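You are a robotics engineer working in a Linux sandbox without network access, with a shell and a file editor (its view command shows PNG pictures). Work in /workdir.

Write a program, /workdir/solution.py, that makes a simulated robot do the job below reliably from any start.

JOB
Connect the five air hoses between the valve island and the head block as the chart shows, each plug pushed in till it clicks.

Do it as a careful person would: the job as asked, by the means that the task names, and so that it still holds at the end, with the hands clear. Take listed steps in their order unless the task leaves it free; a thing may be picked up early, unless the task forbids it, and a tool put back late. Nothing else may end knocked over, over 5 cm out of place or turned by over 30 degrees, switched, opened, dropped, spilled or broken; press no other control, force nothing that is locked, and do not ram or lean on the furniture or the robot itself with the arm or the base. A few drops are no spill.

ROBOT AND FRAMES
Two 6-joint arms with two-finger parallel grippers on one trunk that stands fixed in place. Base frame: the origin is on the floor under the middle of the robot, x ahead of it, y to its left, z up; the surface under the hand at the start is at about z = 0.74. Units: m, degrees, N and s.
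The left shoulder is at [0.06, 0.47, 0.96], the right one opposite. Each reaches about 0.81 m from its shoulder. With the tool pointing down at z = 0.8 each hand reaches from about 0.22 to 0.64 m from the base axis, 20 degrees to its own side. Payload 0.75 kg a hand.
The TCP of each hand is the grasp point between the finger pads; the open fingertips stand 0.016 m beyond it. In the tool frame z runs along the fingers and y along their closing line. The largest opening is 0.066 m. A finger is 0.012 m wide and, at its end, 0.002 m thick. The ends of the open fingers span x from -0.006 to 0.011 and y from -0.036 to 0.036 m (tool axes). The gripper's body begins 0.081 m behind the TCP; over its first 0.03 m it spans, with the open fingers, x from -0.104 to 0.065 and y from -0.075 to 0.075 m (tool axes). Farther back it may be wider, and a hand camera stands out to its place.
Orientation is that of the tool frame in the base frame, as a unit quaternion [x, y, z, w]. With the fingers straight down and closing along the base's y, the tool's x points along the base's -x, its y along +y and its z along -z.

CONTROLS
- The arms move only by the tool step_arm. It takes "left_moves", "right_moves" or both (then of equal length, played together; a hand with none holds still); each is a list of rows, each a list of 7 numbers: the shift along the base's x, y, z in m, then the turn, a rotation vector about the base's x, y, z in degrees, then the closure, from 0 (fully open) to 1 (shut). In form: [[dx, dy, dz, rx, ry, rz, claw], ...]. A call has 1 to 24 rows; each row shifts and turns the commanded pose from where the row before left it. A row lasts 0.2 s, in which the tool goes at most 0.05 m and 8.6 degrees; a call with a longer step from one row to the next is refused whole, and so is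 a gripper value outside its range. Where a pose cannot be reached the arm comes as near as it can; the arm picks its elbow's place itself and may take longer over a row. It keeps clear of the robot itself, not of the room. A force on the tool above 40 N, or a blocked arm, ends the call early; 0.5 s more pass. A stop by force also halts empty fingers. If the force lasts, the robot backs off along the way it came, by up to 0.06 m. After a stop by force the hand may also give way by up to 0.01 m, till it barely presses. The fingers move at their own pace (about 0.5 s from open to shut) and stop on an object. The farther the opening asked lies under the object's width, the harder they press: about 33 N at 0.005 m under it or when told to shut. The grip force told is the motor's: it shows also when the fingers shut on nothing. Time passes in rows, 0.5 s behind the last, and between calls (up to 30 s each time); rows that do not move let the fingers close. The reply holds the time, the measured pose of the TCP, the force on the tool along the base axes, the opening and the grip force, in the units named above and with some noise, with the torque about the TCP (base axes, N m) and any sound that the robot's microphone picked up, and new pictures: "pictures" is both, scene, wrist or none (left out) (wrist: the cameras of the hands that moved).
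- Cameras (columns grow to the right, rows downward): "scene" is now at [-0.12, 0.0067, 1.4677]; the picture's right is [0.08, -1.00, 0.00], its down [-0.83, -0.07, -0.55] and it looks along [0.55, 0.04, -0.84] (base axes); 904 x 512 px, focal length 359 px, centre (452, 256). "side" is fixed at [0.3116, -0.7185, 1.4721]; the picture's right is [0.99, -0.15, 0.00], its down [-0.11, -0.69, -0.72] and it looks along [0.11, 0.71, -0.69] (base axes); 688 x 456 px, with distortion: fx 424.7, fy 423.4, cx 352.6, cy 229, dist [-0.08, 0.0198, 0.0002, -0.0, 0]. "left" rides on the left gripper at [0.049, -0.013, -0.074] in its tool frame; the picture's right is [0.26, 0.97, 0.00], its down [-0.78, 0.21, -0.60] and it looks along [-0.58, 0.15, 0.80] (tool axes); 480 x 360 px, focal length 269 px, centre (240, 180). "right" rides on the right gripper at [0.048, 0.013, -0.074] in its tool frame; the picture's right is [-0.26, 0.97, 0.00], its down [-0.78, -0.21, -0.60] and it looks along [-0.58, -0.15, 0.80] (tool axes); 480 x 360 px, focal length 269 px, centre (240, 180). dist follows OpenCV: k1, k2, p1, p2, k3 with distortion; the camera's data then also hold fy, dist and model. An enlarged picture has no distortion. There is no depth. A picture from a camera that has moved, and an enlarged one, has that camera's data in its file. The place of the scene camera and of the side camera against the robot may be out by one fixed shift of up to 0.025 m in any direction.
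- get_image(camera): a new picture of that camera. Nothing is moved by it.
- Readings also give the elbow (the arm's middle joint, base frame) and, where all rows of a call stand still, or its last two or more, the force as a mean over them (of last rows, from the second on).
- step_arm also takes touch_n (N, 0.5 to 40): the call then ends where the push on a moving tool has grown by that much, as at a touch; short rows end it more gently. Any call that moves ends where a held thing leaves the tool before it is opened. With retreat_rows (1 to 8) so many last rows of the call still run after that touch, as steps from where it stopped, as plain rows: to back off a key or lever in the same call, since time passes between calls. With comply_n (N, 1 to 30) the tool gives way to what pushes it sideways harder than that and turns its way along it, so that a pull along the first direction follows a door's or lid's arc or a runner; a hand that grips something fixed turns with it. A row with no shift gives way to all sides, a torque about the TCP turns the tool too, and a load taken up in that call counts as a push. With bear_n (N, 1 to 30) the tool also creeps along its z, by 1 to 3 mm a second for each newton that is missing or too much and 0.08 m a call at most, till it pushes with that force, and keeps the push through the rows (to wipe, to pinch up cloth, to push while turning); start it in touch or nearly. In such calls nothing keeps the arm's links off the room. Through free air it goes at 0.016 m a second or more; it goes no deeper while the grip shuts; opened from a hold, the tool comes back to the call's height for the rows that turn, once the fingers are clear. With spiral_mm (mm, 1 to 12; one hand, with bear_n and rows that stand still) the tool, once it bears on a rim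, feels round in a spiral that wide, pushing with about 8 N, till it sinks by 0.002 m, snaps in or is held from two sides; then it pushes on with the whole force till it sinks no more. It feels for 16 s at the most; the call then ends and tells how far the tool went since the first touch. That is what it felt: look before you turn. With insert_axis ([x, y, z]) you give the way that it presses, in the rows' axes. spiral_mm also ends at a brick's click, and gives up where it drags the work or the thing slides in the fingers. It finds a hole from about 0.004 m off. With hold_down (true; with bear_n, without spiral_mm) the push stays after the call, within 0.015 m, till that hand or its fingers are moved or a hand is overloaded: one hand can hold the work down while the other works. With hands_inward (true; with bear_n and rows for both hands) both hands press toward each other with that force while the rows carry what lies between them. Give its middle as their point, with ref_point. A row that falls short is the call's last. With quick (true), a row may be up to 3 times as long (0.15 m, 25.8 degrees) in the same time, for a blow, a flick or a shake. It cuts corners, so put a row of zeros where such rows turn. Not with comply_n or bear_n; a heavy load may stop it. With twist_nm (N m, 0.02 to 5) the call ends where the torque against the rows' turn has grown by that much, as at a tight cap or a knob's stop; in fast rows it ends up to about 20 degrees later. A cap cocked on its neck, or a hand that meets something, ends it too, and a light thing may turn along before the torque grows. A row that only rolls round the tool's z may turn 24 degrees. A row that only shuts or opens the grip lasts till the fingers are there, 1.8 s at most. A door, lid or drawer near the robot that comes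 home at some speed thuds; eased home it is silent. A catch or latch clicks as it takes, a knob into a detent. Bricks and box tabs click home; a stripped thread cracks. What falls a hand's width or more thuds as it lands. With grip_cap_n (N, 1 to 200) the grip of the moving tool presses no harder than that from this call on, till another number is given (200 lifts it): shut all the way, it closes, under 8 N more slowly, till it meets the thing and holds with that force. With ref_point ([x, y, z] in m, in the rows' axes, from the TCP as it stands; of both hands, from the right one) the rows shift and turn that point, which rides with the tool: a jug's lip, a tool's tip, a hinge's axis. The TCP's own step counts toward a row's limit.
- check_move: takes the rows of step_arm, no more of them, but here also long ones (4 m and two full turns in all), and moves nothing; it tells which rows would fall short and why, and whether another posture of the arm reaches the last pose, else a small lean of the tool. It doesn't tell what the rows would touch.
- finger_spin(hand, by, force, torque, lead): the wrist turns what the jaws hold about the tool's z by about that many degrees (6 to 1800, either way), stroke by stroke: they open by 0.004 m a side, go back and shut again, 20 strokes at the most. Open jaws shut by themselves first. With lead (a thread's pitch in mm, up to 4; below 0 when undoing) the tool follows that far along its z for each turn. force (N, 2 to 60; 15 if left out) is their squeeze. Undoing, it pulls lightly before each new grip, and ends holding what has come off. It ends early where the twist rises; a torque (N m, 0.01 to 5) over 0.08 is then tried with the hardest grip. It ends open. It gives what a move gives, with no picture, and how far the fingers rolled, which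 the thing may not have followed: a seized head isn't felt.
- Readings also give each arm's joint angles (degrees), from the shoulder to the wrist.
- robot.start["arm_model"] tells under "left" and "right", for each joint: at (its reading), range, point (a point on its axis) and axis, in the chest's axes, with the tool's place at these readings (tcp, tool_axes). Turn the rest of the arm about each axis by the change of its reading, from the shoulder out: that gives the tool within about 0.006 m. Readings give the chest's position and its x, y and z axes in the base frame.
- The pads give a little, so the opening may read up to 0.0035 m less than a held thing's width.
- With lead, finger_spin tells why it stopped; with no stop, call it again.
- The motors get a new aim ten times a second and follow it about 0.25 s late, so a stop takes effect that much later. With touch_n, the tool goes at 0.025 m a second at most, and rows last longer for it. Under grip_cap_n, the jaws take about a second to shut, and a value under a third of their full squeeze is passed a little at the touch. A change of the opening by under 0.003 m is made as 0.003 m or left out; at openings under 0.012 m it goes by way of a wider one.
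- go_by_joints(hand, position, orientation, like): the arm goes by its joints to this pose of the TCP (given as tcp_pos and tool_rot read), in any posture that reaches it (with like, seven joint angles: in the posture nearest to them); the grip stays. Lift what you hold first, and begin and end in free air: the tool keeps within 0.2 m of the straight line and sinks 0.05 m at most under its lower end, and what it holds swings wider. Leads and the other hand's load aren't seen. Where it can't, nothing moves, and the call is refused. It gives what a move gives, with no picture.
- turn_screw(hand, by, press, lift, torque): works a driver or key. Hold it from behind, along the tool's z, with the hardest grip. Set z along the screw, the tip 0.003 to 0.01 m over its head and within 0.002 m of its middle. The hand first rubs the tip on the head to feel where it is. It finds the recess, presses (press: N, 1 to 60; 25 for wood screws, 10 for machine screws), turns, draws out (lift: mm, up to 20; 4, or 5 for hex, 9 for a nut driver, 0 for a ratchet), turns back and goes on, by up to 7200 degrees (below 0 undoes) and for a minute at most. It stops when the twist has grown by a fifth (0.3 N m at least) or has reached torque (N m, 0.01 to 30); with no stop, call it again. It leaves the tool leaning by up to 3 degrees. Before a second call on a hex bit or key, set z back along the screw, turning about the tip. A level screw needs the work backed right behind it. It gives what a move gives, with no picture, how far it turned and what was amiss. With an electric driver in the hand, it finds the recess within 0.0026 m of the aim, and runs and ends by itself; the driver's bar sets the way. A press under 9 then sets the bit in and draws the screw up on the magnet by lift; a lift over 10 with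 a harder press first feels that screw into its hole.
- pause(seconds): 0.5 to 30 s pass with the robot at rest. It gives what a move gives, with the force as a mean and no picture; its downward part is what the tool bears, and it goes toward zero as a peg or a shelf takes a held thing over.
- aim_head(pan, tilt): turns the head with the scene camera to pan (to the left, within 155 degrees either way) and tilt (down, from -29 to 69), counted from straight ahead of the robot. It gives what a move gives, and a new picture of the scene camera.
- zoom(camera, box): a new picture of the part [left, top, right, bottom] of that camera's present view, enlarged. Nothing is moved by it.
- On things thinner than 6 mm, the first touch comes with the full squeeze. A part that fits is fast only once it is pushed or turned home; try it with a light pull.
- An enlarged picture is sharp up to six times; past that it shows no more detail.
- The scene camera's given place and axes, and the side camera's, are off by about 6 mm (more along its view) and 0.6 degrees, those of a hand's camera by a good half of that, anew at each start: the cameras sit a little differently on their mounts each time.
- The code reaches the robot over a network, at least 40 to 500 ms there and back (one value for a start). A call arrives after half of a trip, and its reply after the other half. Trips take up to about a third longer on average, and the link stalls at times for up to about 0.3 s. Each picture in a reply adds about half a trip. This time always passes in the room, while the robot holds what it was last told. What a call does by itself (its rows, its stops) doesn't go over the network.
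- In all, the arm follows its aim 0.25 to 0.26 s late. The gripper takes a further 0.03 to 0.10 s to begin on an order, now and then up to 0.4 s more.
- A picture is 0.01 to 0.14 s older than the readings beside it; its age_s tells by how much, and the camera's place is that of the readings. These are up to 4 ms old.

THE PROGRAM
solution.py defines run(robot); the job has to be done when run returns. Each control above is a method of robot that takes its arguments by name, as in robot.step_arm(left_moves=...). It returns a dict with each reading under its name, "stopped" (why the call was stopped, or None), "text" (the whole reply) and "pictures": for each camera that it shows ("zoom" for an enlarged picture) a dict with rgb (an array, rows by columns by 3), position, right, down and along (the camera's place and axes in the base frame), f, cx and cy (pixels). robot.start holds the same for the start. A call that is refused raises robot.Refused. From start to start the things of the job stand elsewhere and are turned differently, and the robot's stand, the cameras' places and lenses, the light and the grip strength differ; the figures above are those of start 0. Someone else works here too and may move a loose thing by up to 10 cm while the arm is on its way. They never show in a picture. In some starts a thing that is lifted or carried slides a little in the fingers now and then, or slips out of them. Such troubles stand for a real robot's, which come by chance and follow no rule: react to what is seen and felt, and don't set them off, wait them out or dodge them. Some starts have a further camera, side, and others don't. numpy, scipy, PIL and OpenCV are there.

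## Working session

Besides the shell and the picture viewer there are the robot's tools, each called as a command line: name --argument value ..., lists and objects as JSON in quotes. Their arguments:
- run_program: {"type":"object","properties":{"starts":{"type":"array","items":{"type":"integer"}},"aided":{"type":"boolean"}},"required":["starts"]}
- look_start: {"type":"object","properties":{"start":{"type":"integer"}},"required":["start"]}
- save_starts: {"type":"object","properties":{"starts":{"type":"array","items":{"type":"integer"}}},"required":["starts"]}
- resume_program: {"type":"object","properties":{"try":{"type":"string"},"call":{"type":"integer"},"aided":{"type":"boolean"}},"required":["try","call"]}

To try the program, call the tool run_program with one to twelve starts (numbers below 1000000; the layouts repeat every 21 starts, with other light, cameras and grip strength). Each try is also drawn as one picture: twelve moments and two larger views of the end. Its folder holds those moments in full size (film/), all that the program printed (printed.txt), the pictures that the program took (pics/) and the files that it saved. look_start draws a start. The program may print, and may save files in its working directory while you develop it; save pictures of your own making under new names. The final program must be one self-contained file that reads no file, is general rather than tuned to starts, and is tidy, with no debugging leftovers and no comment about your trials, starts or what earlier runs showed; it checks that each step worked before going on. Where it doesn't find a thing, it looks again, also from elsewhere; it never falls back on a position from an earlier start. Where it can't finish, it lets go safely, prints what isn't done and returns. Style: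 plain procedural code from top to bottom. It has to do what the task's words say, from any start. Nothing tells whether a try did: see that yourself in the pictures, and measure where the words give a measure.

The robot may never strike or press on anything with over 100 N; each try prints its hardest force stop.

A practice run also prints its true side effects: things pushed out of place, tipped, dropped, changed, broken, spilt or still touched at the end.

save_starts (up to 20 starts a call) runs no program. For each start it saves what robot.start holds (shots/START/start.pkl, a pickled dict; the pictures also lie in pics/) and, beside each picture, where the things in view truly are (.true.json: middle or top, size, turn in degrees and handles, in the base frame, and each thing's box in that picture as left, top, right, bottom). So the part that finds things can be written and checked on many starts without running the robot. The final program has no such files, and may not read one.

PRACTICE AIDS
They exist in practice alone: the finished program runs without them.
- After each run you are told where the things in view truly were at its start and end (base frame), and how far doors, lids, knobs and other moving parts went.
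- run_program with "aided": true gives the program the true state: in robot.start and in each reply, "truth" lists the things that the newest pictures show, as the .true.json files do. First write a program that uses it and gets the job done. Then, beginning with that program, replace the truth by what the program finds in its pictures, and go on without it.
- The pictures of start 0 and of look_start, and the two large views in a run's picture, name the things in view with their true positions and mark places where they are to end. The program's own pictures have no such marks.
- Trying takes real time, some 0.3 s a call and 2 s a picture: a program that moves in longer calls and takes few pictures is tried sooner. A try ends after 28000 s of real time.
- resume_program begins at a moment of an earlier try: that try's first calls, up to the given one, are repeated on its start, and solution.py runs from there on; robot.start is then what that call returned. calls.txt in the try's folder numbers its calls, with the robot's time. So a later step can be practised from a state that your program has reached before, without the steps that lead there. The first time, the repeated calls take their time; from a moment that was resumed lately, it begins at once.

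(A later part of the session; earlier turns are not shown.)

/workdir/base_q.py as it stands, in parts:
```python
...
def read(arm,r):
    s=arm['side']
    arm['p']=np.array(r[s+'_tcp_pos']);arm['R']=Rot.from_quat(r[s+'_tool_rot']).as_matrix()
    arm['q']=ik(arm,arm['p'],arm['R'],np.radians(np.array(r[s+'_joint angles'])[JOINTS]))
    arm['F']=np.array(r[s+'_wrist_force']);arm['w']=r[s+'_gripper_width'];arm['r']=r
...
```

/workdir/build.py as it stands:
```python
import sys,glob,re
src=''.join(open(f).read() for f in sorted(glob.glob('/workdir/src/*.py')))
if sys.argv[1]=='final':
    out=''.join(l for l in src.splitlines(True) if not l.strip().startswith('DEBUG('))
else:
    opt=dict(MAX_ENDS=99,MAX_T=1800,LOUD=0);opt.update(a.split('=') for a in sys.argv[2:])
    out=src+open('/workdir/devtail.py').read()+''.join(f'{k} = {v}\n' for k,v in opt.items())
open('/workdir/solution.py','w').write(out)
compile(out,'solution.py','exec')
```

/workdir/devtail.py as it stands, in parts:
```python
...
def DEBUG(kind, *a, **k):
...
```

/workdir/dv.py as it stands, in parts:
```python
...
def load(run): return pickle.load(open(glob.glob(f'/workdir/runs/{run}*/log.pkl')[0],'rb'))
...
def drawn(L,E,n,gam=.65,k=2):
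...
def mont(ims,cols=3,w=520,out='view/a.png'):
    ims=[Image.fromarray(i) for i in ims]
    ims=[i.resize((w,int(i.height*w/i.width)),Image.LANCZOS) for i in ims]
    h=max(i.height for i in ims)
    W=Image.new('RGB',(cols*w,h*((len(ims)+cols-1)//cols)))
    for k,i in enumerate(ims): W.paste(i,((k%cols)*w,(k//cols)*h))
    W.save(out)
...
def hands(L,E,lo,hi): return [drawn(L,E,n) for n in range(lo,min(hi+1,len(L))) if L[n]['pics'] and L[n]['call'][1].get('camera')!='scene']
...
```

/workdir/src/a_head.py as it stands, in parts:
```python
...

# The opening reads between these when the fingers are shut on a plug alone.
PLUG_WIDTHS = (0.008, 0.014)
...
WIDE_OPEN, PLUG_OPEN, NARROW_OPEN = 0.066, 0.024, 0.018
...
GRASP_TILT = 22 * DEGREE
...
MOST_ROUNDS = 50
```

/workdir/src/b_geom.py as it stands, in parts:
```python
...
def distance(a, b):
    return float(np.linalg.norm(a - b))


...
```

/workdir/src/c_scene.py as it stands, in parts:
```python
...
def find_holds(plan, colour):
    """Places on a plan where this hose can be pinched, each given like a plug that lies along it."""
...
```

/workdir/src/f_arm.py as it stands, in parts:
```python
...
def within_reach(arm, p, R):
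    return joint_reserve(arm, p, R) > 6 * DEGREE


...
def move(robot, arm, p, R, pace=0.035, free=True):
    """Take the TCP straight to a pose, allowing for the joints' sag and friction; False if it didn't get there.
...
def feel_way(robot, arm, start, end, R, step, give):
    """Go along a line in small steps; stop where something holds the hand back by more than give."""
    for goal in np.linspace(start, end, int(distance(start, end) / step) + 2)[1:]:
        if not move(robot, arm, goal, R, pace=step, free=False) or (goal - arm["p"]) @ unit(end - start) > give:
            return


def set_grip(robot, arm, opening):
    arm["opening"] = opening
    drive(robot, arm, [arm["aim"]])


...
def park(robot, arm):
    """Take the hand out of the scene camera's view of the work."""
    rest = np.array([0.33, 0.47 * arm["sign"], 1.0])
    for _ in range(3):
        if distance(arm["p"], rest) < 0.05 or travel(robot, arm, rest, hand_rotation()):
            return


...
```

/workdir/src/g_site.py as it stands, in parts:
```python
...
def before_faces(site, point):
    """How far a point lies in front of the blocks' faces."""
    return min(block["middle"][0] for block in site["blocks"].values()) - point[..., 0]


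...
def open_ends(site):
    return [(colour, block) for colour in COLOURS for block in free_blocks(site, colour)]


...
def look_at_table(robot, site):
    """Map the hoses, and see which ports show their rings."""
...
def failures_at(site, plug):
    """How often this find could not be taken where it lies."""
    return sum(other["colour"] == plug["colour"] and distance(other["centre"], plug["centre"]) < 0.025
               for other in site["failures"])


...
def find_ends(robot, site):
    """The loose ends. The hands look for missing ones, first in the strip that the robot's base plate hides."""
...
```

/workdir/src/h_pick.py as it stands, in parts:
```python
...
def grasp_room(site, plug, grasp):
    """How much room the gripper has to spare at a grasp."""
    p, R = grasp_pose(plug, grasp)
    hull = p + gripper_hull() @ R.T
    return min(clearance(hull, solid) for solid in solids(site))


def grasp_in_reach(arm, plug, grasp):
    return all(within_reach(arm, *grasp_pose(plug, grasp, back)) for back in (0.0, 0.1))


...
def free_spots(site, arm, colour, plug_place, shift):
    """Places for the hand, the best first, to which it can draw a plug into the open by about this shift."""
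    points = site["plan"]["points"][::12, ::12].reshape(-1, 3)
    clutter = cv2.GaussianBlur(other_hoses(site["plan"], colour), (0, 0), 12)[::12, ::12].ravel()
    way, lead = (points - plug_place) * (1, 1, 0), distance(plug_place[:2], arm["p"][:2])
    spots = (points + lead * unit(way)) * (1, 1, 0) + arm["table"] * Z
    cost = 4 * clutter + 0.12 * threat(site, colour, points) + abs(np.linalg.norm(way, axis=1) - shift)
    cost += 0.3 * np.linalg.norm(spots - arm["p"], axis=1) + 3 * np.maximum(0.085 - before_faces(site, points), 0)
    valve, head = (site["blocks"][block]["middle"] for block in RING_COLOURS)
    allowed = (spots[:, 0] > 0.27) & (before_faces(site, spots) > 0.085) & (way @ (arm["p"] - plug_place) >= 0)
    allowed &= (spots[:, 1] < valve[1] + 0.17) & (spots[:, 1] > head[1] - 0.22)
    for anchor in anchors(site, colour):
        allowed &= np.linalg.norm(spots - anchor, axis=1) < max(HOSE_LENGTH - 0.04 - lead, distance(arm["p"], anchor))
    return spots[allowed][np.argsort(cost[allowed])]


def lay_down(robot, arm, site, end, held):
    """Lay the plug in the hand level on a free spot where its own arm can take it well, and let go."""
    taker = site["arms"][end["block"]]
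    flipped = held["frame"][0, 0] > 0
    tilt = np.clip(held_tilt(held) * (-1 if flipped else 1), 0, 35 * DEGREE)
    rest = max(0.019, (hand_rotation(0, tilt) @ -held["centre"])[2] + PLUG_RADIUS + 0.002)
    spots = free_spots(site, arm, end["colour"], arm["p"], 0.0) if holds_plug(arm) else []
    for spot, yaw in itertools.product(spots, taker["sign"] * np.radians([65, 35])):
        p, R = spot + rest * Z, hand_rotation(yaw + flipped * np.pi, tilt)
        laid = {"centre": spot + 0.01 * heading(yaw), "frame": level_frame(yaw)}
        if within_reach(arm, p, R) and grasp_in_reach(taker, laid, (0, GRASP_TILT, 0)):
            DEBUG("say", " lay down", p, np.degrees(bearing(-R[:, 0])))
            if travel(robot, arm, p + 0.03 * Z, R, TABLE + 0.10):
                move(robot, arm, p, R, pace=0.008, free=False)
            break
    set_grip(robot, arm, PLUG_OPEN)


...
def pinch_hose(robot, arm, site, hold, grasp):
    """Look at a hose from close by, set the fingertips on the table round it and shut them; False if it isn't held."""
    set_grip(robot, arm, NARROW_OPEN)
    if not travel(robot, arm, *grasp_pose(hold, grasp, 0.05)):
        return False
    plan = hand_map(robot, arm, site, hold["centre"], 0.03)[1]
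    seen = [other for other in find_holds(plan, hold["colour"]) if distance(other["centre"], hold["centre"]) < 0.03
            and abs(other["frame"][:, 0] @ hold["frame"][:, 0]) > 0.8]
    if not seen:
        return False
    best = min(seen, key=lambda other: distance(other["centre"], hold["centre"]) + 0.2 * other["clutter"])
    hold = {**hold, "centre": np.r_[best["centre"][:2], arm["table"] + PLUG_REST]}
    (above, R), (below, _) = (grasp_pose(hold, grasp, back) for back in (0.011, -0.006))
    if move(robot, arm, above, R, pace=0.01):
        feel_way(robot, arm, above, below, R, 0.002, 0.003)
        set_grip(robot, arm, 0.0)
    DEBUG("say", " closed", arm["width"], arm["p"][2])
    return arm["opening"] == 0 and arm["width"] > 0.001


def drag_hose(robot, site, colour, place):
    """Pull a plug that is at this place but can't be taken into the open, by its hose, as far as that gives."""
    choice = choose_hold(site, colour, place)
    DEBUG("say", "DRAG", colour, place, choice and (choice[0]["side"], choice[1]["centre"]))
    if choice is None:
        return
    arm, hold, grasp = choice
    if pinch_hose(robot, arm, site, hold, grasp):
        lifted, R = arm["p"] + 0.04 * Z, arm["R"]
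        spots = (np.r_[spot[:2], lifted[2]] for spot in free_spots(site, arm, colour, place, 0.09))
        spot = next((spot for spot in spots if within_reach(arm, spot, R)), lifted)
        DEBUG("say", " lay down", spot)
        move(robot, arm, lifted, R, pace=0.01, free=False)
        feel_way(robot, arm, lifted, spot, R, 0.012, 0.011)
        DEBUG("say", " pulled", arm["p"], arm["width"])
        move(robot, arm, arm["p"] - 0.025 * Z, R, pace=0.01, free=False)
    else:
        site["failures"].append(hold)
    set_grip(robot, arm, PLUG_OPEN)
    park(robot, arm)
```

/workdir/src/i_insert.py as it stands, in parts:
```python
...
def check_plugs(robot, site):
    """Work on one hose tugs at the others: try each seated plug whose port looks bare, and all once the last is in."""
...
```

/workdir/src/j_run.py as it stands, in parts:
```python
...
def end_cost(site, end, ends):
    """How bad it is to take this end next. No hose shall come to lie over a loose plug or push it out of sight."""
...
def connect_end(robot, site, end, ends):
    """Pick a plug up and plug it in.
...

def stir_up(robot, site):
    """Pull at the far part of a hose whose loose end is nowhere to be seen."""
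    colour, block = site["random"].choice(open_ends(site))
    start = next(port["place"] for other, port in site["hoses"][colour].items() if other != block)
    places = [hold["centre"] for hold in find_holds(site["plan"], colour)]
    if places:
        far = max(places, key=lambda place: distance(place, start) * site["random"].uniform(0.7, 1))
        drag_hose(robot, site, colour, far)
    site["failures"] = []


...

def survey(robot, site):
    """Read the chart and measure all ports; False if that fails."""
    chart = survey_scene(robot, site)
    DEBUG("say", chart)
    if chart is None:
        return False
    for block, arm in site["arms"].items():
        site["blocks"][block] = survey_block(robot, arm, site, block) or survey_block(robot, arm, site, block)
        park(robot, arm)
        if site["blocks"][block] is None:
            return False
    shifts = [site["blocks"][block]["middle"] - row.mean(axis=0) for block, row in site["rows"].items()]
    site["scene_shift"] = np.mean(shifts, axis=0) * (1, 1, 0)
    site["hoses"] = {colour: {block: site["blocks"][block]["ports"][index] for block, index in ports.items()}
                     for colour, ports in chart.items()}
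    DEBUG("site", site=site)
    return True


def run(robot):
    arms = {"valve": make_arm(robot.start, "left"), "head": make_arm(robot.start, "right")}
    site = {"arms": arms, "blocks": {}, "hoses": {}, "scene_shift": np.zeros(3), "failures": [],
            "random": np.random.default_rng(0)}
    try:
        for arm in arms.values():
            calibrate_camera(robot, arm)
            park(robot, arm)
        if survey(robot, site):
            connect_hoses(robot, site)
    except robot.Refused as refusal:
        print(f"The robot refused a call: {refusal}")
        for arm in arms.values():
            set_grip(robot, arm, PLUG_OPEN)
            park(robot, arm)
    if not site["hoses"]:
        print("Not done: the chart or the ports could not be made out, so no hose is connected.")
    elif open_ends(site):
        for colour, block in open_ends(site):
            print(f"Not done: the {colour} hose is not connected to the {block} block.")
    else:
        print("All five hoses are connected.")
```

```bash
cd /workdir && cp -r src src_021 && python3 - <<'E'
import re
p='src/h_pick.py';s=open(p).read()
s=s.replace('''    cost += 0.3 * np.linalg.norm(spots - arm["p"], axis=1) + 3 * np.maximum(0.085 - before_faces(site, points), 0)
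''','''    cost += 0.3 * np.linalg.norm(spots - arm["p"], axis=1) + 3 * np.maximum(0.085 - before_faces(site, points), 0)
    cost += 20 * np.maximum(OPEN_TABLE - points[:, 0], 0)
''')
s=s.replace("allowed = (spots[:, 0] > 0.27) &","allowed = (spots[:, 0] > OPEN_TABLE) &")
s=s.replace('''"""Look at a hose from close by, set the fingertips on the table round it and shut them; False if it isn't held."""''','''"""Look at a hose from close by, set the fingertips on the table round it and shut them; False if it is missed."""''')
s=s.replace('''    if move(robot, arm, above, R, pace=0.01):
        feel_way(robot, arm, above, below, R, 0.002, 0.003)
        set_grip(robot, arm, 0.0)
    DEBUG("say", " closed", arm["width"], arm["p"][2])
    return arm["opening"] == 0 and arm["width"] > 0.001
''','''    if not move(robot, arm, above, R, pace=0.01):
        return False
    feel_way(robot, arm, above, below, R, 0.002, 0.003)
    set_grip(robot, arm, 0.0)
    DEBUG("say", " closed", arm["width"], arm["p"][2])
    return True
''')
s=s.replace('''    arm, hold, grasp = choice
    if pinch_hose''','''    arm, hold, grasp = choice
    site["failures"].append(hold)
    if pinch_hose''')
s=s.replace('''    else:
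        site["failures"].append(hold)
    set_grip(robot, arm, PLUG_OPEN)
    park(robot, arm)''','''    set_grip(robot, arm, PLUG_OPEN)
    park(robot, arm)''')
open(p,'w').write(s)

p='src/a_head.py';s=open(p).read()
s=s.replace('''# The opening reads between''','''# From this x on, the robot's base plate neither hides the table nor is in the hands' way.
OPEN_TABLE = 0.27

# The opening reads between''')
open(p,'w').write(s)

p='src/j_run.py';s=open(p).read()
old=s[s.index('def stir_up'):s.index('def survey(')]
new='''def stir_up(robot, site, colour, block, ends):
    """Pull at the far part of a hose whose loose end is nowhere to be seen."""
    site["hoses"][colour][block]["tries"] += 1
    start = next(port["place"] for other, port in site["hoses"][colour].items() if other != block)
    start = next((end["centre"] for end in ends if end["colour"] == colour), start)
    places = [hold["centre"] for hold in find_holds(site["plan"], colour)]
    if places:
        far = max(places, key=lambda place: distance(place, start) * site["random"].uniform(0.7, 1))
        # Where the hose runs on behind the base plate, its plug may even hang over the table's edge.
        drag_hose(robot, site, colour, far - 0.15 * X if far[0] < OPEN_TABLE else far)


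def connect_hoses(robot, site):
    """Connect one end after the other. A lost end is looked for first, before more hoses come to lie over it."""
    for _ in range(MOST_ROUNDS):
        DEBUG("site", site=site)
        look_at_table(robot, site)
        check_plugs(robot, site)
        if not open_ends(site):
            return
        ends = find_ends(robot, site)
        DEBUG("say", "ends", *["%s/%s %.3f,%.3f s%.2f c%.1f |" % (end["colour"], end["block"][0], *end["centre"][:2], end["score"], end_cost(site, end, ends)) for end in ends])
        end = min(ends, key=lambda end: end_cost(site, end, ends), default=None)
        found = [(end["colour"], end["block"]) for end in ends]
        lost = [(colour, block) for colour, block in open_ends(site) if (colour, block) not in found
                and (not ends or site["hoses"][colour][block]["tries"] < 4)]
        if lost:
            stir_up(robot, site, *site["random"].choice(lost), ends)
            site["failures"] = site["failures"] if ends else []
        elif failures_at(site, end) % 2:
            drag_hose(robot, site, end["colour"], end["centre"])
            site["failures"].append(end)
        else:
            connect_end(robot, site, end, ends)


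'''
s=s.replace(old,new)
open(p,'w').write(s)
E
cat devtail.py; cat tr.py; cat resume.py; ls runs | tail -30
```

```text
# ================= development harness
import pickle, time, traceback
np.set_printoptions(precision=3, suppress=True, linewidth=220)
LOG, EVENTS, STATE = [], [], {"t": 0, "done": 0}
OUT = open("trace.txt", "w")
class Quit(Exception): pass
def note(*a, loud=False):
    line = "%4d %6.1f " % (len(LOG) - 1, STATE["t"]) + " ".join(str(x) for x in a)
    OUT.write(line + "\n"); OUT.flush()
    if loud: print(line)
def held_truth(reply):
    return ""
def DEBUG(kind, *a, **k):
    if kind == "say": note(*a, loud=a[0] in ("STOP",) and LOUD)
    elif kind == "press":
        r = LOG[-1]; note("  press", a[0], a[1], r[a[2]["side"] + "_wrist_force"], [l for l in r["text"].split("\n") if l.startswith("heard")] or "")
    elif kind == "done":
        STATE["done"] += 1; note("DONE", *a)
        if STATE["done"] >= MAX_ENDS: raise Quit()
    elif kind == "plug":
        pic = k["pic"]; place, frame = k["centre"], k["frame"]
        e, w = plug_outline((pic["position"] - place) @ frame)
        EVENTS.append(dict(kind="fit", name="plug_outline", n=len(LOG) - 1, cam={x: v for x, v in pic.items() if x != "rgb"}, edges=place + e @ frame.T, end=(place, frame)))
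    elif kind == "rings":
        pic = k.pop("pic"); place, frame = k["start"]; st = k["step"]
        place, frame = place + st[:3], turn(st[3:6]) @ frame
        c = [round_x(0., r, np.linspace(0, 2 * np.pi, 25)) + o * Y for r in RING_RADII for o in k["offsets"]]
        e = np.concatenate([np.stack([x[:-1], x[1:]], 1)[::2] for x in c])
        EVENTS.append(dict(k, kind="fit", name="rings", n=len(LOG) - 1, cam={x: v for x, v in pic.items() if x != "rgb"}, edges=place + e @ frame.T, end=(place, frame)))
    elif kind == "site":
        s = pickle.loads(pickle.dumps({**k["site"], "view": None, "plan": None}))
        for a in s["arms"].values(): a["camera"]["rgb"] = None
        EVENTS.append(dict(site=s, kind=kind, n=len(LOG) - 1))
    else: EVENTS.append(dict(k, kind=kind, n=len(LOG) - 1))
class Proxy:
    def __init__(s, robot): s.robot = robot; s.start = robot.start; s.Refused = robot.Refused; s.keep("start", {}, robot.start)
    def keep(s, name, kw, r):
        d = {k: v for k, v in r.items() if k != "pictures"}
        d["pics"] = {c: {**p, "rgb": None, "jpg": cv2.imencode(".png", p["rgb"], [cv2.IMWRITE_PNG_COMPRESSION, 1])[1]} for c, p in r.get("pictures", {}).items()}
        d["n"] = len(LOG); d["call"] = (name, kw); LOG.append(d); STATE["t"] = r.get("t", STATE["t"])
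        if "truth" in r and name in ("zoom", "get_image") and kw.get("camera") != "scene":
            T = [t for t in r["truth"] if t["name"].endswith("plug") and t["centre"][2] > 0.765]
            if T: note("   truth", *["%s %s yaw %s tilt %s" % (t["name"][:-5], t["centre"], t["yaw"], t["tilt"]) for t in T][:3])
        H = [l for l in r.get("text", "").split("\n") if l.startswith("heard") and l != "heard: snap"]
        if H: note("HEARD", *H)
        if STATE["t"] > MAX_T + STATE.setdefault("t0", STATE["t"]): raise Quit()
    def __getattr__(s, name):
        def f(**kw):
            r = getattr(s.robot, name)(**kw); s.keep(name, kw, r); return r
        return f
job = run
RESUME = None
def resumed(robot):
    import base64
    site = pickle.loads(base64.b64decode(RESUME[min(RESUME, key=lambda t: abs(t - robot.start["t"]))]))
    for a in site["arms"].values(): a["camera"]["rgb"] = np.zeros((360, 480, 3), np.uint8)
    site["view"] = robot.aim_head(pan=0, tilt=55)["pictures"]["scene"]
    connect_hoses(robot, site)
    print("open", open_ends(site))
def run(robot):
    t0 = time.time()
    try: (resumed if RESUME else job)(Proxy(robot))
    except Quit: print("quit")
    except Exception: note(traceback.format_exc(), loud=True)
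    finally:
        print("ends", STATE["done"], "t", STATE["t"], "real", round(time.time() - t0), "cpu", round(time.process_time()))
        pickle.dump((LOG, EVENTS), open("log.pkl", "wb"))
import sys,re,glob
# compact view of a trace: one line per attempt
import os
def show(c):
    plain=c.endswith('DONE') and not re.search(r'miss|<|FAR| l[.1]|!',c) and c.count('g(')==1 and c.count(' w')==1
    print(' '.join(c.split()[:2])+' ok '+re.search(r'g\((\w+)',c)[1] if plain and not os.environ.get('ALL') else c[:330])
for run in sys.argv[1:]:
    print('==',run)
    cur=''
    for l in open(glob.glob(f'/workdir/runs/{run}*/trace.txt')[0]):
        w=l.split()
        if len(w)<3: continue
        k=w[2]
        if k=='ends':
            if cur: show(cur)
            cur='%s t%d e%d'%(w[0],float(w[1]),l.count('|'))
        elif k=='grasp':
            m=re.findall(r'-?[\d.]+',l.split(w[4],1)[1])
            cur+=' g(%s %.2f,%.2f y%s %s)'%(w[4][:3]+w[3][0].upper(),float(m[0]),float(m[1]),m[3],'/'.join(x.rstrip('.') for x in m[4:7]))
        elif k=='lying': cur+=' l%s'%w[3].lstrip('0') if float(w[3])<1.1 else '.'
        elif k=='closed': cur+=' w%.1f'%(float(w[3])*1000)
        elif k=='held':
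            m=[float(x) for x in re.findall(r'-?\d+\.?\d*',l.split('held')[1])]
            h=' h(%.0f,%.0f t%.0f)'%(m[1],m[3],m[4])+('!%.2f'%m[0] if m[0]<1 else '')
            if h not in cur[-14:]: cur+=h
        elif k=='cover': cur+=' C%s'%w[3] if float(w[3])>.04 else ''
        elif k=='DRAG': cur+=' DRAG(%s)'%re.sub(r'[\[\]() ]+|array',' ',' '.join(w[3:]))
        elif k=='lay': cur+=' LAY'
        elif k=='lined': cur+=' lined'
        elif k=='press' and 'snap' in l: cur+=' snap%s'%w[3]
        elif k=='press' and w[3]=='0' and 'snap' not in cur[-8:]: cur+=' miss'
        elif k=='DONE': cur+=' DONE'
        elif k=='AGAIN': cur=re.sub(' miss$','',cur)+(' A%s'%w[4] if abs(float(w[4]))>1.2 else '')
        elif k in('STOP','HEARD'): cur+=' <%s>'%' '.join(w[2:9])[:45]
        elif k.isupper(): cur+=' '+k
    show(cur)
# resume.py run:n ... [MAX_T=..]: dev build that goes on from the rounds that begin at about these calls
from dv import *
import base64,subprocess
R={}
for a in [a for a in sys.argv[1:] if ':' in a]:
    run,n=a.split(':');L,E=load(run);T=tables(L) if 'site' not in [ev['kind'] for ev in E[:1]] else [ev['n'] for ev in E if ev['kind']=='site']
    n=min(T,key=lambda m:abs(m-int(n)))
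    S=[ev for ev in E if ev['kind']=='site' and ev['n']<=n];site=S[-1]['site']
    if S[-1]['n']!=n:
        for l in open(glob.glob(f'runs/{run}*/trace.txt')[0]):
            w=l.split()
            if len(w)>4 and w[2]=='DONE' and int(w[0])<=n: site['hoses'][w[3]][w[4]].update(clicked=True,connected=True)
        for arm in site['arms'].values():
            read_arm(arm,next(x for x in L[n::-1] if arm['side']+'_gripper_width' in x))
            mv=[ev for ev in E if ev['kind']=='move' and ev['side']==arm['side'] and ev['n']<=n][-1]
            arm.update(sag=mv['sag'],slack=np.zeros(6),aim=inverse(arm,mv['p'],mv['R'],arm['at'])+mv['sag'],opening=PLUG_OPEN);arm['camera']['rgb']=None
        m=tables(L)[0];pic={**L[m]['pics']['zoom'],'rgb':rgb(L[m])};pic['position']=pic['position']+site['scene_shift']
        for B in site['blocks'].values(): B['bare_ring']=np.median([find_ring(pic,p['colour'],p['place'],B['frame'],.01)[1] for p in B['ports']])
    site['failures']=[];site['plan']=None
    n=next(x['n'] for x in L[n::-1] if 't' in x);R[L[n]['t']]=base64.b64encode(pickle.dumps(site)).decode()
    print(run,'call',n,'t',L[n]['t'],open_ends(site))
subprocess.run(['python3','build.py','dev']+[a for a in sys.argv[1:] if '=' in a])
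open('solution.py','a').write('RESUME = %r\n'%R)
020_start93
020_start98
020_start99
021_start110
021_start111
021_start112
021_start113
021_start114
021_start115
021_start116
021_start117
021_start118
021_start119
021_start120
021_start121
022_start122
022_start123
022_start124
022_start126
022_start127
022_start128
022_start129
022_start130
022_start131
022_start132
022_start133
022_start20
023_start122
024_start122
025_start122
```

```bash
cd /workdir && python3 resume2.py 023_start122:022_start122:845:rv,bv,bh,yv,yh,gv,gh,kv,kh 023_start122:022_start122:193: MAX_T=330
```

```text
022_start122 ['845', '1452.5', 's', 'step_arm'] [('red', 'head')]
022_start122 ['193', '336.9', 's', 'step_arm'] [('red', 'valve'), ('red', 'head'), ('blue', 'valve'), ('blue', 'head'), ('yellow', 'valve'), ('yellow', 'head'), ('green', 'valve'), ('green', 'head'), ('black', 'valve'), ('black', 'head')]
```

resume_program --try "022_start122" --call 845

```text
start 122: the program ran to its end; ended at 1785 s after 175 calls; force stops 0; side effects: none; picture: runs/026_start122/film.png
truly, at the start (base frame, m): red hose middle [0.276, 0.086, 0.744]; red plug middle [0.301, 0.34, 0.747], turned -4.0 degrees; red plug middle [0.197, -0.154, 0.747], turned -32.0 degrees; blue hose middle [0.437, 0.038, 0.743]; blue plug middle [0.451, 0.294, 0.747], turned -3.0 degrees; blue plug middle [0.427, -0.219, 0.747], turned -3.0 degrees; yellow hose middle [0.249, -0.042, 0.743]; yellow plug middle [0.221, 0.214, 0.747], turned 6.0 degrees; yellow plug middle [0.276, -0.297, 0.747], turned 5.0 degrees; green hose middle [0.493, 0.061, 0.743]; green plug middle [0.503, 0.318, 0.747], turned -2.0 degrees; green plug middle [0.483, -0.196, 0.747], turned -2.0 degrees; black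 hose middle [0.357, 0.081, 0.743]; black plug middle [0.351, 0.338, 0.747], turned 1.0 degrees; black plug middle [0.359, -0.176, 0.747], turned 1.0 degrees; splitter cube middle [0.505, -0.34, 0.752], turned -90.0 degrees
truly, at the end (base frame, m): red hose middle [0.35, 0.12, 0.783]; red plug middle [0.52, 0.226, 0.78], turned -89.0 degrees; red plug middle [0.269, 0.006, 0.748], turned 21.0 degrees; blue hose middle [0.398, 0.056, 0.756]; blue plug middle [0.52, 0.184, 0.78], turned -88.0 degrees; blue plug middle [0.52, -0.018, 0.78], turned 92.0 degrees; yellow hose middle [0.435, 0.008, 0.767]; yellow plug middle [0.52, 0.142, 0.78], turned -88.0 degrees; yellow plug middle [0.52, -0.185, 0.78], turned 89.0 degrees; green hose middle [0.418, 0.037, 0.758]; green plug middle [0.52, 0.1, 0.78], turned -91.0 degrees; green plug middle [0.52, -0.102, 0.78], turned 90.0 degrees; black hose middle [0.431, 0.018, 0.76]; black plug middle [0.52, 0.058, 0.78], turned -91.0 degrees; black plug middle [0.52, -0.144, 0.78], turned 89.0 degrees; splitter cube middle [0.505, -0.34, 0.752], turned -90.0 degrees
quit
ends 0 t 1785.2 real 583 cpu 78
```

```bash
cd /workdir && cut -c1-220 runs/026_start122/trace.txt | head -90
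```

```text
  14 1480.8 ends
  14 1480.8 DRAG red [0.086 0.102 0.747] ('left', array([0.276, 0.108, 0.747]))
  26 1498.3  closed 0.0 0.7588
  26 1498.3  lay down [0.44  0.271 0.799]
  47 1524.9  pulled [0.435 0.267 0.799] 0.0
  52 1532.2 ends red/h 0.291,0.370 s1.00 c4.1 |
  53 1539.3 grasp left red [0.291 0.37  0.747] 138 [ 0. 22.  6.] 0.0568915545610176
  56 1546.6  lying 1.63 [0.286 0.355 0.74 ] [ 0.156 -0.607 -7.264] [-2.061  3.044  0.027]
  56 1546.6  cover 0.0
  58 1549.7  lying 1.56 [0.29  0.36  0.743] [ 7.094 -3.354  3.25 ] [-3.186  2.29  -0.015]
  58 1549.7  cover 0.0
  60 1552.3  lying 1.52 [0.292 0.362 0.745] [2.639 1.482 2.441] [-3.602  0.369 -0.054]
  63 1557.6  closed 0.0128
  64 1559.4  lay down [0.278 0.032 0.764] -35.0
  70 1578.3 red head 2
  73 1584.1 ends red/h 0.276,0.018 s0.95 c4.5 |
  74 1588.5 grasp right red [0.276 0.018 0.747] -18 [0. 0. 0.] 0.014170584626552777
  77 1594.6  lying 1.52 [0.276 0.005 0.738] [-0.899 -0.354 -8.984] [ 4.401  9.596 -0.085]
  77 1594.6  cover 0.0
  79 1597.6  lying 1.27 [0.284 0.012 0.745] [0.121 2.437 7.28 ] [ 5.788  5.388 -0.22 ]
  79 1597.6  cover 0.0
  81 1600.5  lying 1.36 [0.284 0.011 0.748] [ 0.339 -0.979  2.768] [ 5.741 11.006 -0.151]
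  84 1605.4  closed 0.0128
  85 1607.4  lay down [ 0.278 -0.016  0.755] -65.0
  90 1616.2 red head 3
  93 1621.9 ends red/h 0.262,-0.003 s1.00 c4.0 |
  94 1627.7 grasp right red [ 0.262 -0.003  0.747] -48 [ 0.  0. -6.] 0.00744413811858167
  97 1634.0  lying 1.62 [ 0.26  -0.015  0.742] [-1.68  -1.378 -5.121] [-5.414  7.978  0.015]
  97 1634.0  cover 0.0
  99 1637.4  lying 1.41 [ 0.267 -0.013  0.746] [1.574 3.507 4.266] [-5.928  6.095 -0.085]
  99 1637.4  cover 0.0
 101 1640.3  lying 1.31 [ 0.269 -0.011  0.747] [1.739 1.41  1.454] [-7.117  7.903 -0.1  ]
 104 1645.9  closed 0.0127
 105 1647.7  lay down [ 0.278 -0.016  0.756] -65.0
 110 1655.4 red head 4
 113 1661.1 ends red/h 0.264,-0.005 s1.00 c5.2 |
 114 1666.4 grasp right red [ 0.264 -0.005  0.747] -60 [ 0.  0. -6.] 0.006837596546808109
 117 1672.7  lying 1.56 [ 0.262 -0.016  0.743] [-1.041  0.627 -3.681] [-2.803  6.127  0.029]
 117 1672.7  cover 0.0
 119 1676.1  lying 1.46 [ 0.269 -0.014  0.746] [0.495 2.541 2.339] [-1.737  7.391  0.134]
 119 1676.1  cover 0.0
 121 1679.0  lying 1.13 [ 0.272 -0.011  0.749] [3.227 3.07  3.784] [-2.836  4.349 -0.011]
 124 1684.4  closed 0.013
 125 1686.2  lay down [ 0.278 -0.016  0.754] -65.0
 130 1693.6 red head 5
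 133 1699.3 ends red/h 0.265,-0.004 s1.00 c6.3 |
 134 1704.3 grasp right red [ 0.265 -0.004  0.747] -60 [ 0.  0. -6.] 0.0075356450520850365
 137 1710.5  lying 1.57 [ 0.263 -0.016  0.742] [-1.333  0.601 -4.524] [-2.084  6.41   0.066]
 137 1710.5  cover 0.0
 139 1714.1  lying 1.47 [ 0.271 -0.013  0.746] [0.222 1.943 3.675] [-0.968  5.566  0.084]
 139 1714.1  cover 0.0
 141 1717.1  lying 1.13 [ 0.273 -0.01   0.749] [2.182 2.763 2.938] [-2.882  4.059 -0.024]
 144 1722.5  closed 0.013
 145 1724.3  lay down [ 0.278 -0.016  0.754] -65.0
 150 1731.7 red head 6
 153 1737.4 ends red/h 0.264,-0.006 s1.00 c7.2 |
 154 1742.7 grasp right red [ 0.264 -0.006  0.747] -60 [ 0.  0. -6.] 0.006837596546808109
 157 1748.6  lying 1.58 [ 0.262 -0.017  0.742] [-0.933  0.054 -4.85 ] [-4.629  5.445 -0.096]
 157 1748.6  cover 0.0
 159 1752.0  lying 1.31 [ 0.269 -0.014  0.746] [0.74  3.9   3.591] [-4.617  2.956 -0.11 ]
 159 1752.0  cover 0.0
 161 1755.0  lying 1.2 [ 0.273 -0.013  0.747] [3.182 1.513 1.786] [-4.543  5.111 -0.092]
 164 1760.5  closed 0.0131
 165 1762.3  lay down [ 0.278 -0.016  0.756] -65.0
 170 1769.8 red head 7
 173 1775.7 ends red/h 0.265,-0.003 s1.00 c8.3 |
 174 1780.2 grasp right red [ 0.265 -0.003  0.747] -54 [ 0.  0. -6.] 0.008298544480849318
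```

View /workdir/runs/026_start122/film.png

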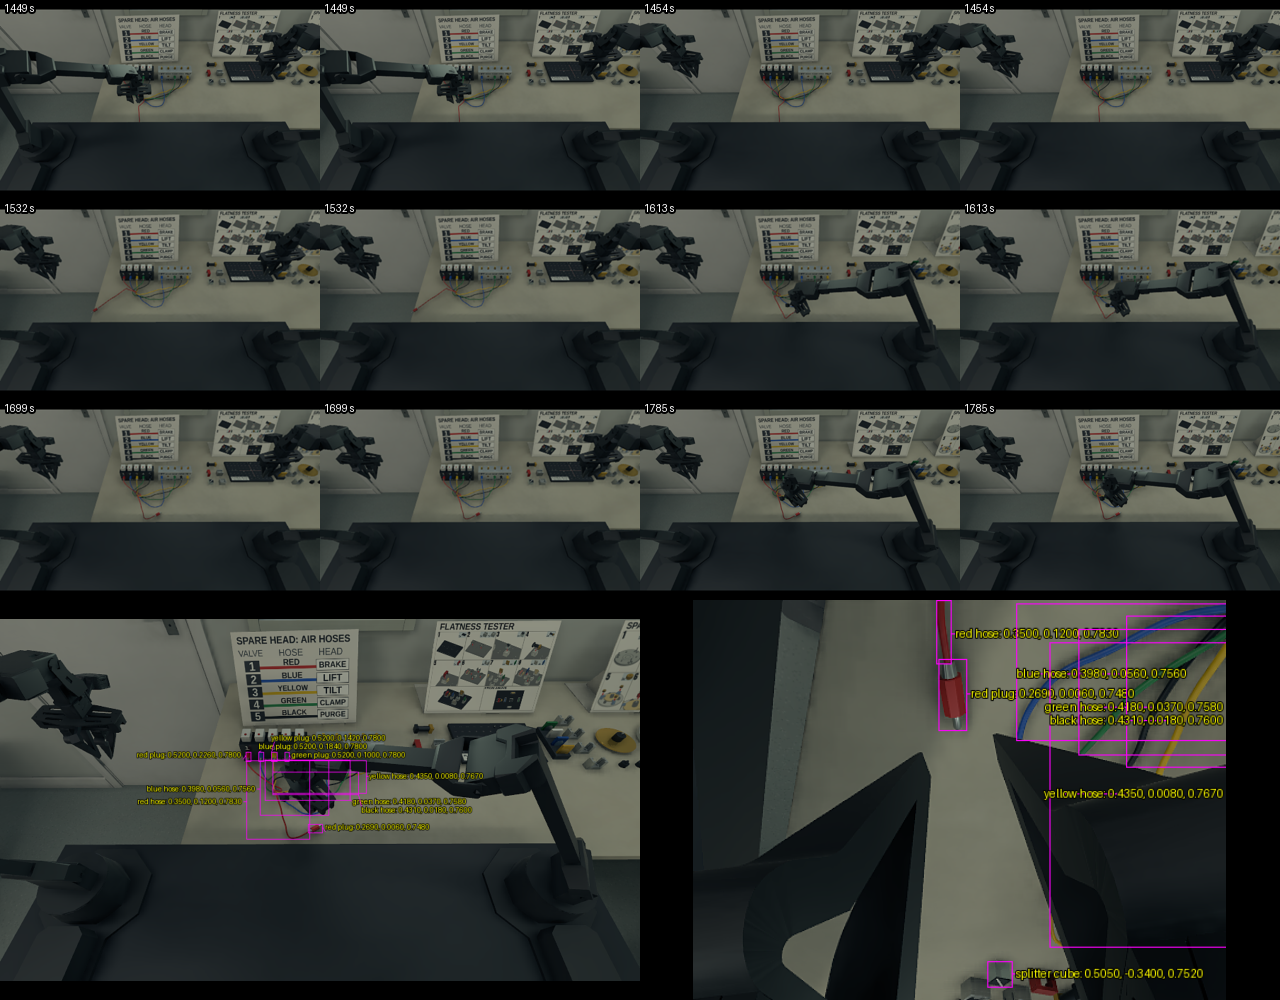

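```bash
cd /workdir && python3 - <<'E'
p='src/h_pick.py';s=open(p).read()
s=s.replace('''    cost += 20 * np.maximum(OPEN_TABLE - points[:, 0], 0)
''','''    cost += 20 * np.maximum(OPEN_TABLE - points[:, 0], 0) + site["random"].uniform(0, 0.04, len(points))
''')
s=s.replace('''    taker = site["arms"][end["block"]]
''','''    taker, grasp = site["arms"][end["block"]], (0, GRASP_TILT, 0)
''')
s=s.replace('''        if within_reach(arm, p, R) and grasp_in_reach(taker, laid, (0, GRASP_TILT, 0)):
''','''        if grasp_room(site, laid, grasp) > 0.015 and within_reach(arm, p, R) and grasp_in_reach(taker, laid, grasp):
''')
open(p,'w').write(s)
E
python3 resume2.py 023_start122:022_start122:845:rv,bv,bh,yv,yh,gv,gh,kv,kh 023_start122:022_start122:193: MAX_T=300 MAX_ENDS=1
```

```text
022_start122 ['845', '1452.5', 's', 'step_arm'] [('red', 'head')]
022_start122 ['193', '336.9', 's', 'step_arm'] [('red', 'valve'), ('red', 'head'), ('blue', 'valve'), ('blue', 'head'), ('yellow', 'valve'), ('yellow', 'head'), ('green', 'valve'), ('green', 'head'), ('black', 'valve'), ('black', 'head')]
```

resume_program --try "022_start122" --call 845

```text
start 122: the program ran to its end; ended at 1753 s after 168 calls; force stops 0; side effects: none; picture: runs/027_start122/film.png
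truly, at the start (base frame, m): red hose middle [0.276, 0.086, 0.744]; red plug middle [0.301, 0.34, 0.747], turned -4.0 degrees; red plug middle [0.197, -0.154, 0.747], turned -32.0 degrees; blue hose middle [0.437, 0.038, 0.743]; blue plug middle [0.451, 0.294, 0.747], turned -3.0 degrees; blue plug middle [0.427, -0.219, 0.747], turned -3.0 degrees; yellow hose middle [0.249, -0.042, 0.743]; yellow plug middle [0.221, 0.214, 0.747], turned 6.0 degrees; yellow plug middle [0.276, -0.297, 0.747], turned 5.0 degrees; green hose middle [0.493, 0.061, 0.743]; green plug middle [0.503, 0.318, 0.747], turned -2.0 degrees; green plug middle [0.483, -0.196, 0.747], turned -2.0 degrees; black hose middle [0.357, 0.081, 0.743]; black plug middle [0.351, 0.338, 0.747], turned 1.0 degrees; black plug middle [0.359, -0.176, 0.747], turned 1.0 degrees; splitter cube middle [0.505, -0.34, 0.752], turned -90.0 degrees
truly, at the end (base frame, m): red hose middle [0.409, 0.25, 0.769]; red plug middle [0.52, 0.225, 0.78], turned -88.0 degrees; red plug middle [0.385, 0.42, 0.68], turned -46.0 degrees; blue hose middle [0.398, 0.056, 0.756]; blue plug middle [0.52, 0.184, 0.78], turned -87.0 degrees; blue plug middle [0.52, -0.018, 0.78], turned 92.0 degrees; yellow hose middle [0.436, 0.01, 0.77]; yellow plug middle [0.52, 0.142, 0.78], turned -89.0 degrees; yellow plug middle [0.52, -0.185, 0.78], turned 88.0 degrees; green hose middle [0.421, 0.039, 0.759]; green plug middle [0.52, 0.1, 0.78], turned -91.0 degrees; green plug middle [0.52, -0.102, 0.78], turned 90.0 degrees; black hose middle [0.434, 0.02, 0.761]; black plug middle [0.52, 0.058, 0.78], turned -92.0 degrees; black plug middle [0.52, -0.144, 0.78], turned 89.0 degrees; cube seat middle [0.505, -0.415, 0.753],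 turned -90.0 degrees
quit
ends 0 t 1753.1 real 538 cpu 64
```

```bash
cd /workdir && python3 tr.py 027_start122
```

```text
== 027_start122
14 t1480 e0 DRAG(red 0.086 0.102 0.747 'left',   0.276, 0.108, 0.747 ) w0.0 LAY
52 t1531 e1 g(redL 0.31,0.38 y180 0/22/-6)
61 t1564 e1 DRAG(red 0.307 0.385 0.747 'left',   0.338, 0.384, 0.747 )
69 t1579 e1 g(redL 0.31,0.39 y174 10/22/0)
78 t1611 e1 DRAG(red 0.311 0.385 0.747 'left',   0.374, 0.368, 0.747 ) w2.4 LAY
106 t1653 e1 DRAG(red 0.394 0.378 0.747 'left',   0.416, 0.346, 0.747 ) w2.6 LAY
146 t1723 e0 DRAG(red 0.351 0.384 0.747 'left',   0.351, 0.384, 0.747 ) w0.0 LAY
```

```bash
cd /workdir && cat dv.py; cut -c1-200 runs/027_start122/trace.txt | head -40
```

```text
import pickle,glob,cv2,numpy as np,os,sys
from PIL import Image
for f in sorted(glob.glob('/workdir/src/*.py')): exec(open(f).read())
def DEBUG(*a,**k): pass
np.set_printoptions(precision=3,suppress=True,linewidth=200)
for f in ('view/a.png','view/b.png'):
    if os.path.exists(f): os.remove(f)
def load(run): return pickle.load(open(glob.glob(f'/workdir/runs/{run}*/log.pkl')[0],'rb'))
def rgb(e): return cv2.imdecode(list(e['pics'].values())[0]['jpg'],cv2.IMREAD_UNCHANGED)
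def fpic(L,ev): return {**ev['cam'],'rgb':rgb(L[ev['n']])}
def drawn(L,E,n,gam=.65,k=2):
    im=rgb(L[n]);im=(255*(im/255.)**gam).astype('uint8')
    if im.shape[1]>500:k=1
    im=cv2.resize(im,None,fx=k,fy=k,interpolation=cv2.INTER_CUBIC)
    for ev in E:
        if ev['kind']=='fit' and ev['n']==n:
            for e in project(ev['cam'],ev['edges'])*k-.5:
                cv2.line(im,tuple((e[0]*16).astype(int)),tuple((e[1]*16).astype(int)),(0,255,255),1,cv2.LINE_AA,4)
    cv2.putText(im,str(n),(5,35),0,1.2,(255,0,255),2)
    return im
def mont(ims,cols=3,w=520,out='view/a.png'):
    ims=[Image.fromarray(i) for i in ims]
    ims=[i.resize((w,int(i.height*w/i.width)),Image.LANCZOS) for i in ims]
    h=max(i.height for i in ims)
    W=Image.new('RGB',(cols*w,h*((len(ims)+cols-1)//cols)))
    for k,i in enumerate(ims): W.paste(i,((k%cols)*w,(k//cols)*h))
    W.save(out)
def calls(L,E,lo,hi,side):
    for e in L[lo:hi+1]:
        n=e['n'];kw=e['call'][1]
        if side+'_moves' not in kw: print(n,e['call'][0],kw.get('camera','')); continue
        mv=[ev for ev in E if ev['kind']=='move' and ev['n']==n]
        print(n,len(kw[side+'_moves']),'rows',np.array(e[side+'_tcp_pos']),np.round(e[side+'_joint angles']).astype(int),e[side+'_wrist_force'],'STOP' if e['stopped'] else '',*(('goal',mv[0]['p'],'sag',np.degrees(mv[0]['sag']).round(1)) if mv else ()))
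def tables(L): return [e['n'] for e in L if e['call'][0]=='zoom' and e['call'][1]['camera']=='scene'][2:]
def sc(L,n):
    n=min(tables(L),key=lambda m:abs(m-n))
    im=(255*(rgb(L[n])/255.)**.7).astype('uint8');im=np.ascontiguousarray(im[20:410,100:780]);cv2.putText(im,str(n),(5,35),0,1.2,(255,0,255),2);return im
def hands(L,E,lo,hi): return [drawn(L,E,n) for n in range(lo,min(hi+1,len(L))) if L[n]['pics'] and L[n]['call'][1].get('camera')!='scene']
if __name__=='__main__':
    ims=[]
    for a in sys.argv[1:]:
        if '_' in a: L,E=load(a)
        elif '-' in a:
            lo,hi=map(int,a.split('-'));ims+=[drawn(L,E,n) for n in range(lo,min(hi+1,len(L))) if L[n]['pics']]
        else: ims.append(drawn(L,E,int(a)))
    c=2 if len(ims)<=4 else 3 if len(ims)<=9 else 4
    mont(ims,c,1560//c if c>2 else 700)
  14 1480.0 ends
  14 1480.0 DRAG red [0.086 0.102 0.747] ('left', array([0.276, 0.108, 0.747]))
  26 1497.9  closed 0.0 0.7588
  26 1497.9  lay down [0.442 0.272 0.799]
  47 1524.5  pulled [0.437 0.267 0.799] 0.0
  52 1531.9 ends red/h 0.311,0.384 s0.67 c5.3 |
  53 1545.6 grasp left red [0.311 0.384 0.747] 180 [ 0. 22. -6.] 0.06598986882836147
  57 1555.3 red head 2
  61 1564.9 ends red/h 0.307,0.385 s0.67 c6.5 |
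  61 1564.9 DRAG red [0.307 0.385 0.747] ('left', array([0.338, 0.384, 0.747]))
  69 1579.0 ends red/h 0.307,0.385 s0.67 c7.4 |
  70 1592.5 grasp left red [0.307 0.385 0.747] 174 [10. 22.  0.] 0.0620162373463841
  74 1602.1 red head 3
  78 1611.6 ends red/h 0.311,0.385 s0.66 c10.5 |
  78 1611.6 DRAG red [0.311 0.385 0.747] ('left', array([0.374, 0.368, 0.747]))
  92 1634.9  closed 0.0024 0.756
  92 1634.9  lay down [0.438 0.295 0.796]
 101 1646.9  pulled [0.441 0.296 0.797] 0.0023
 106 1653.8 ends red/h 0.394,0.378 s1.00 c6.5 |
 106 1653.8 DRAG red [0.394 0.378 0.747] ('left', array([0.416, 0.346, 0.747]))
 120 1676.8  closed 0.0026 0.7561
 120 1676.8  lay down [0.437 0.252 0.796]
 129 1688.7  pulled [0.437 0.252 0.796] 0.0024
 146 1723.8 ends
 146 1723.8 DRAG red [0.351 0.384 0.747] ('left', array([0.351, 0.384, 0.747]))
 160 1742.6  closed 0.0 0.7514
 160 1742.6  lay down [0.409 0.29  0.791]
```

```bash
cd /workdir && python3 - <<'E'
from dv import *
L,E=load('027_start122')
T=[e['n'] for e in L if e['call'][0]=='zoom' and e['call'][1]['camera']=='scene'];print(T)
ims=[drawn(L,E,n) for n in T[:6]]+hands(L,E,53,69)[:3]
mont(ims,3,520)
E
```

```text
[2, 52, 61, 69, 78, 106, 134]
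```

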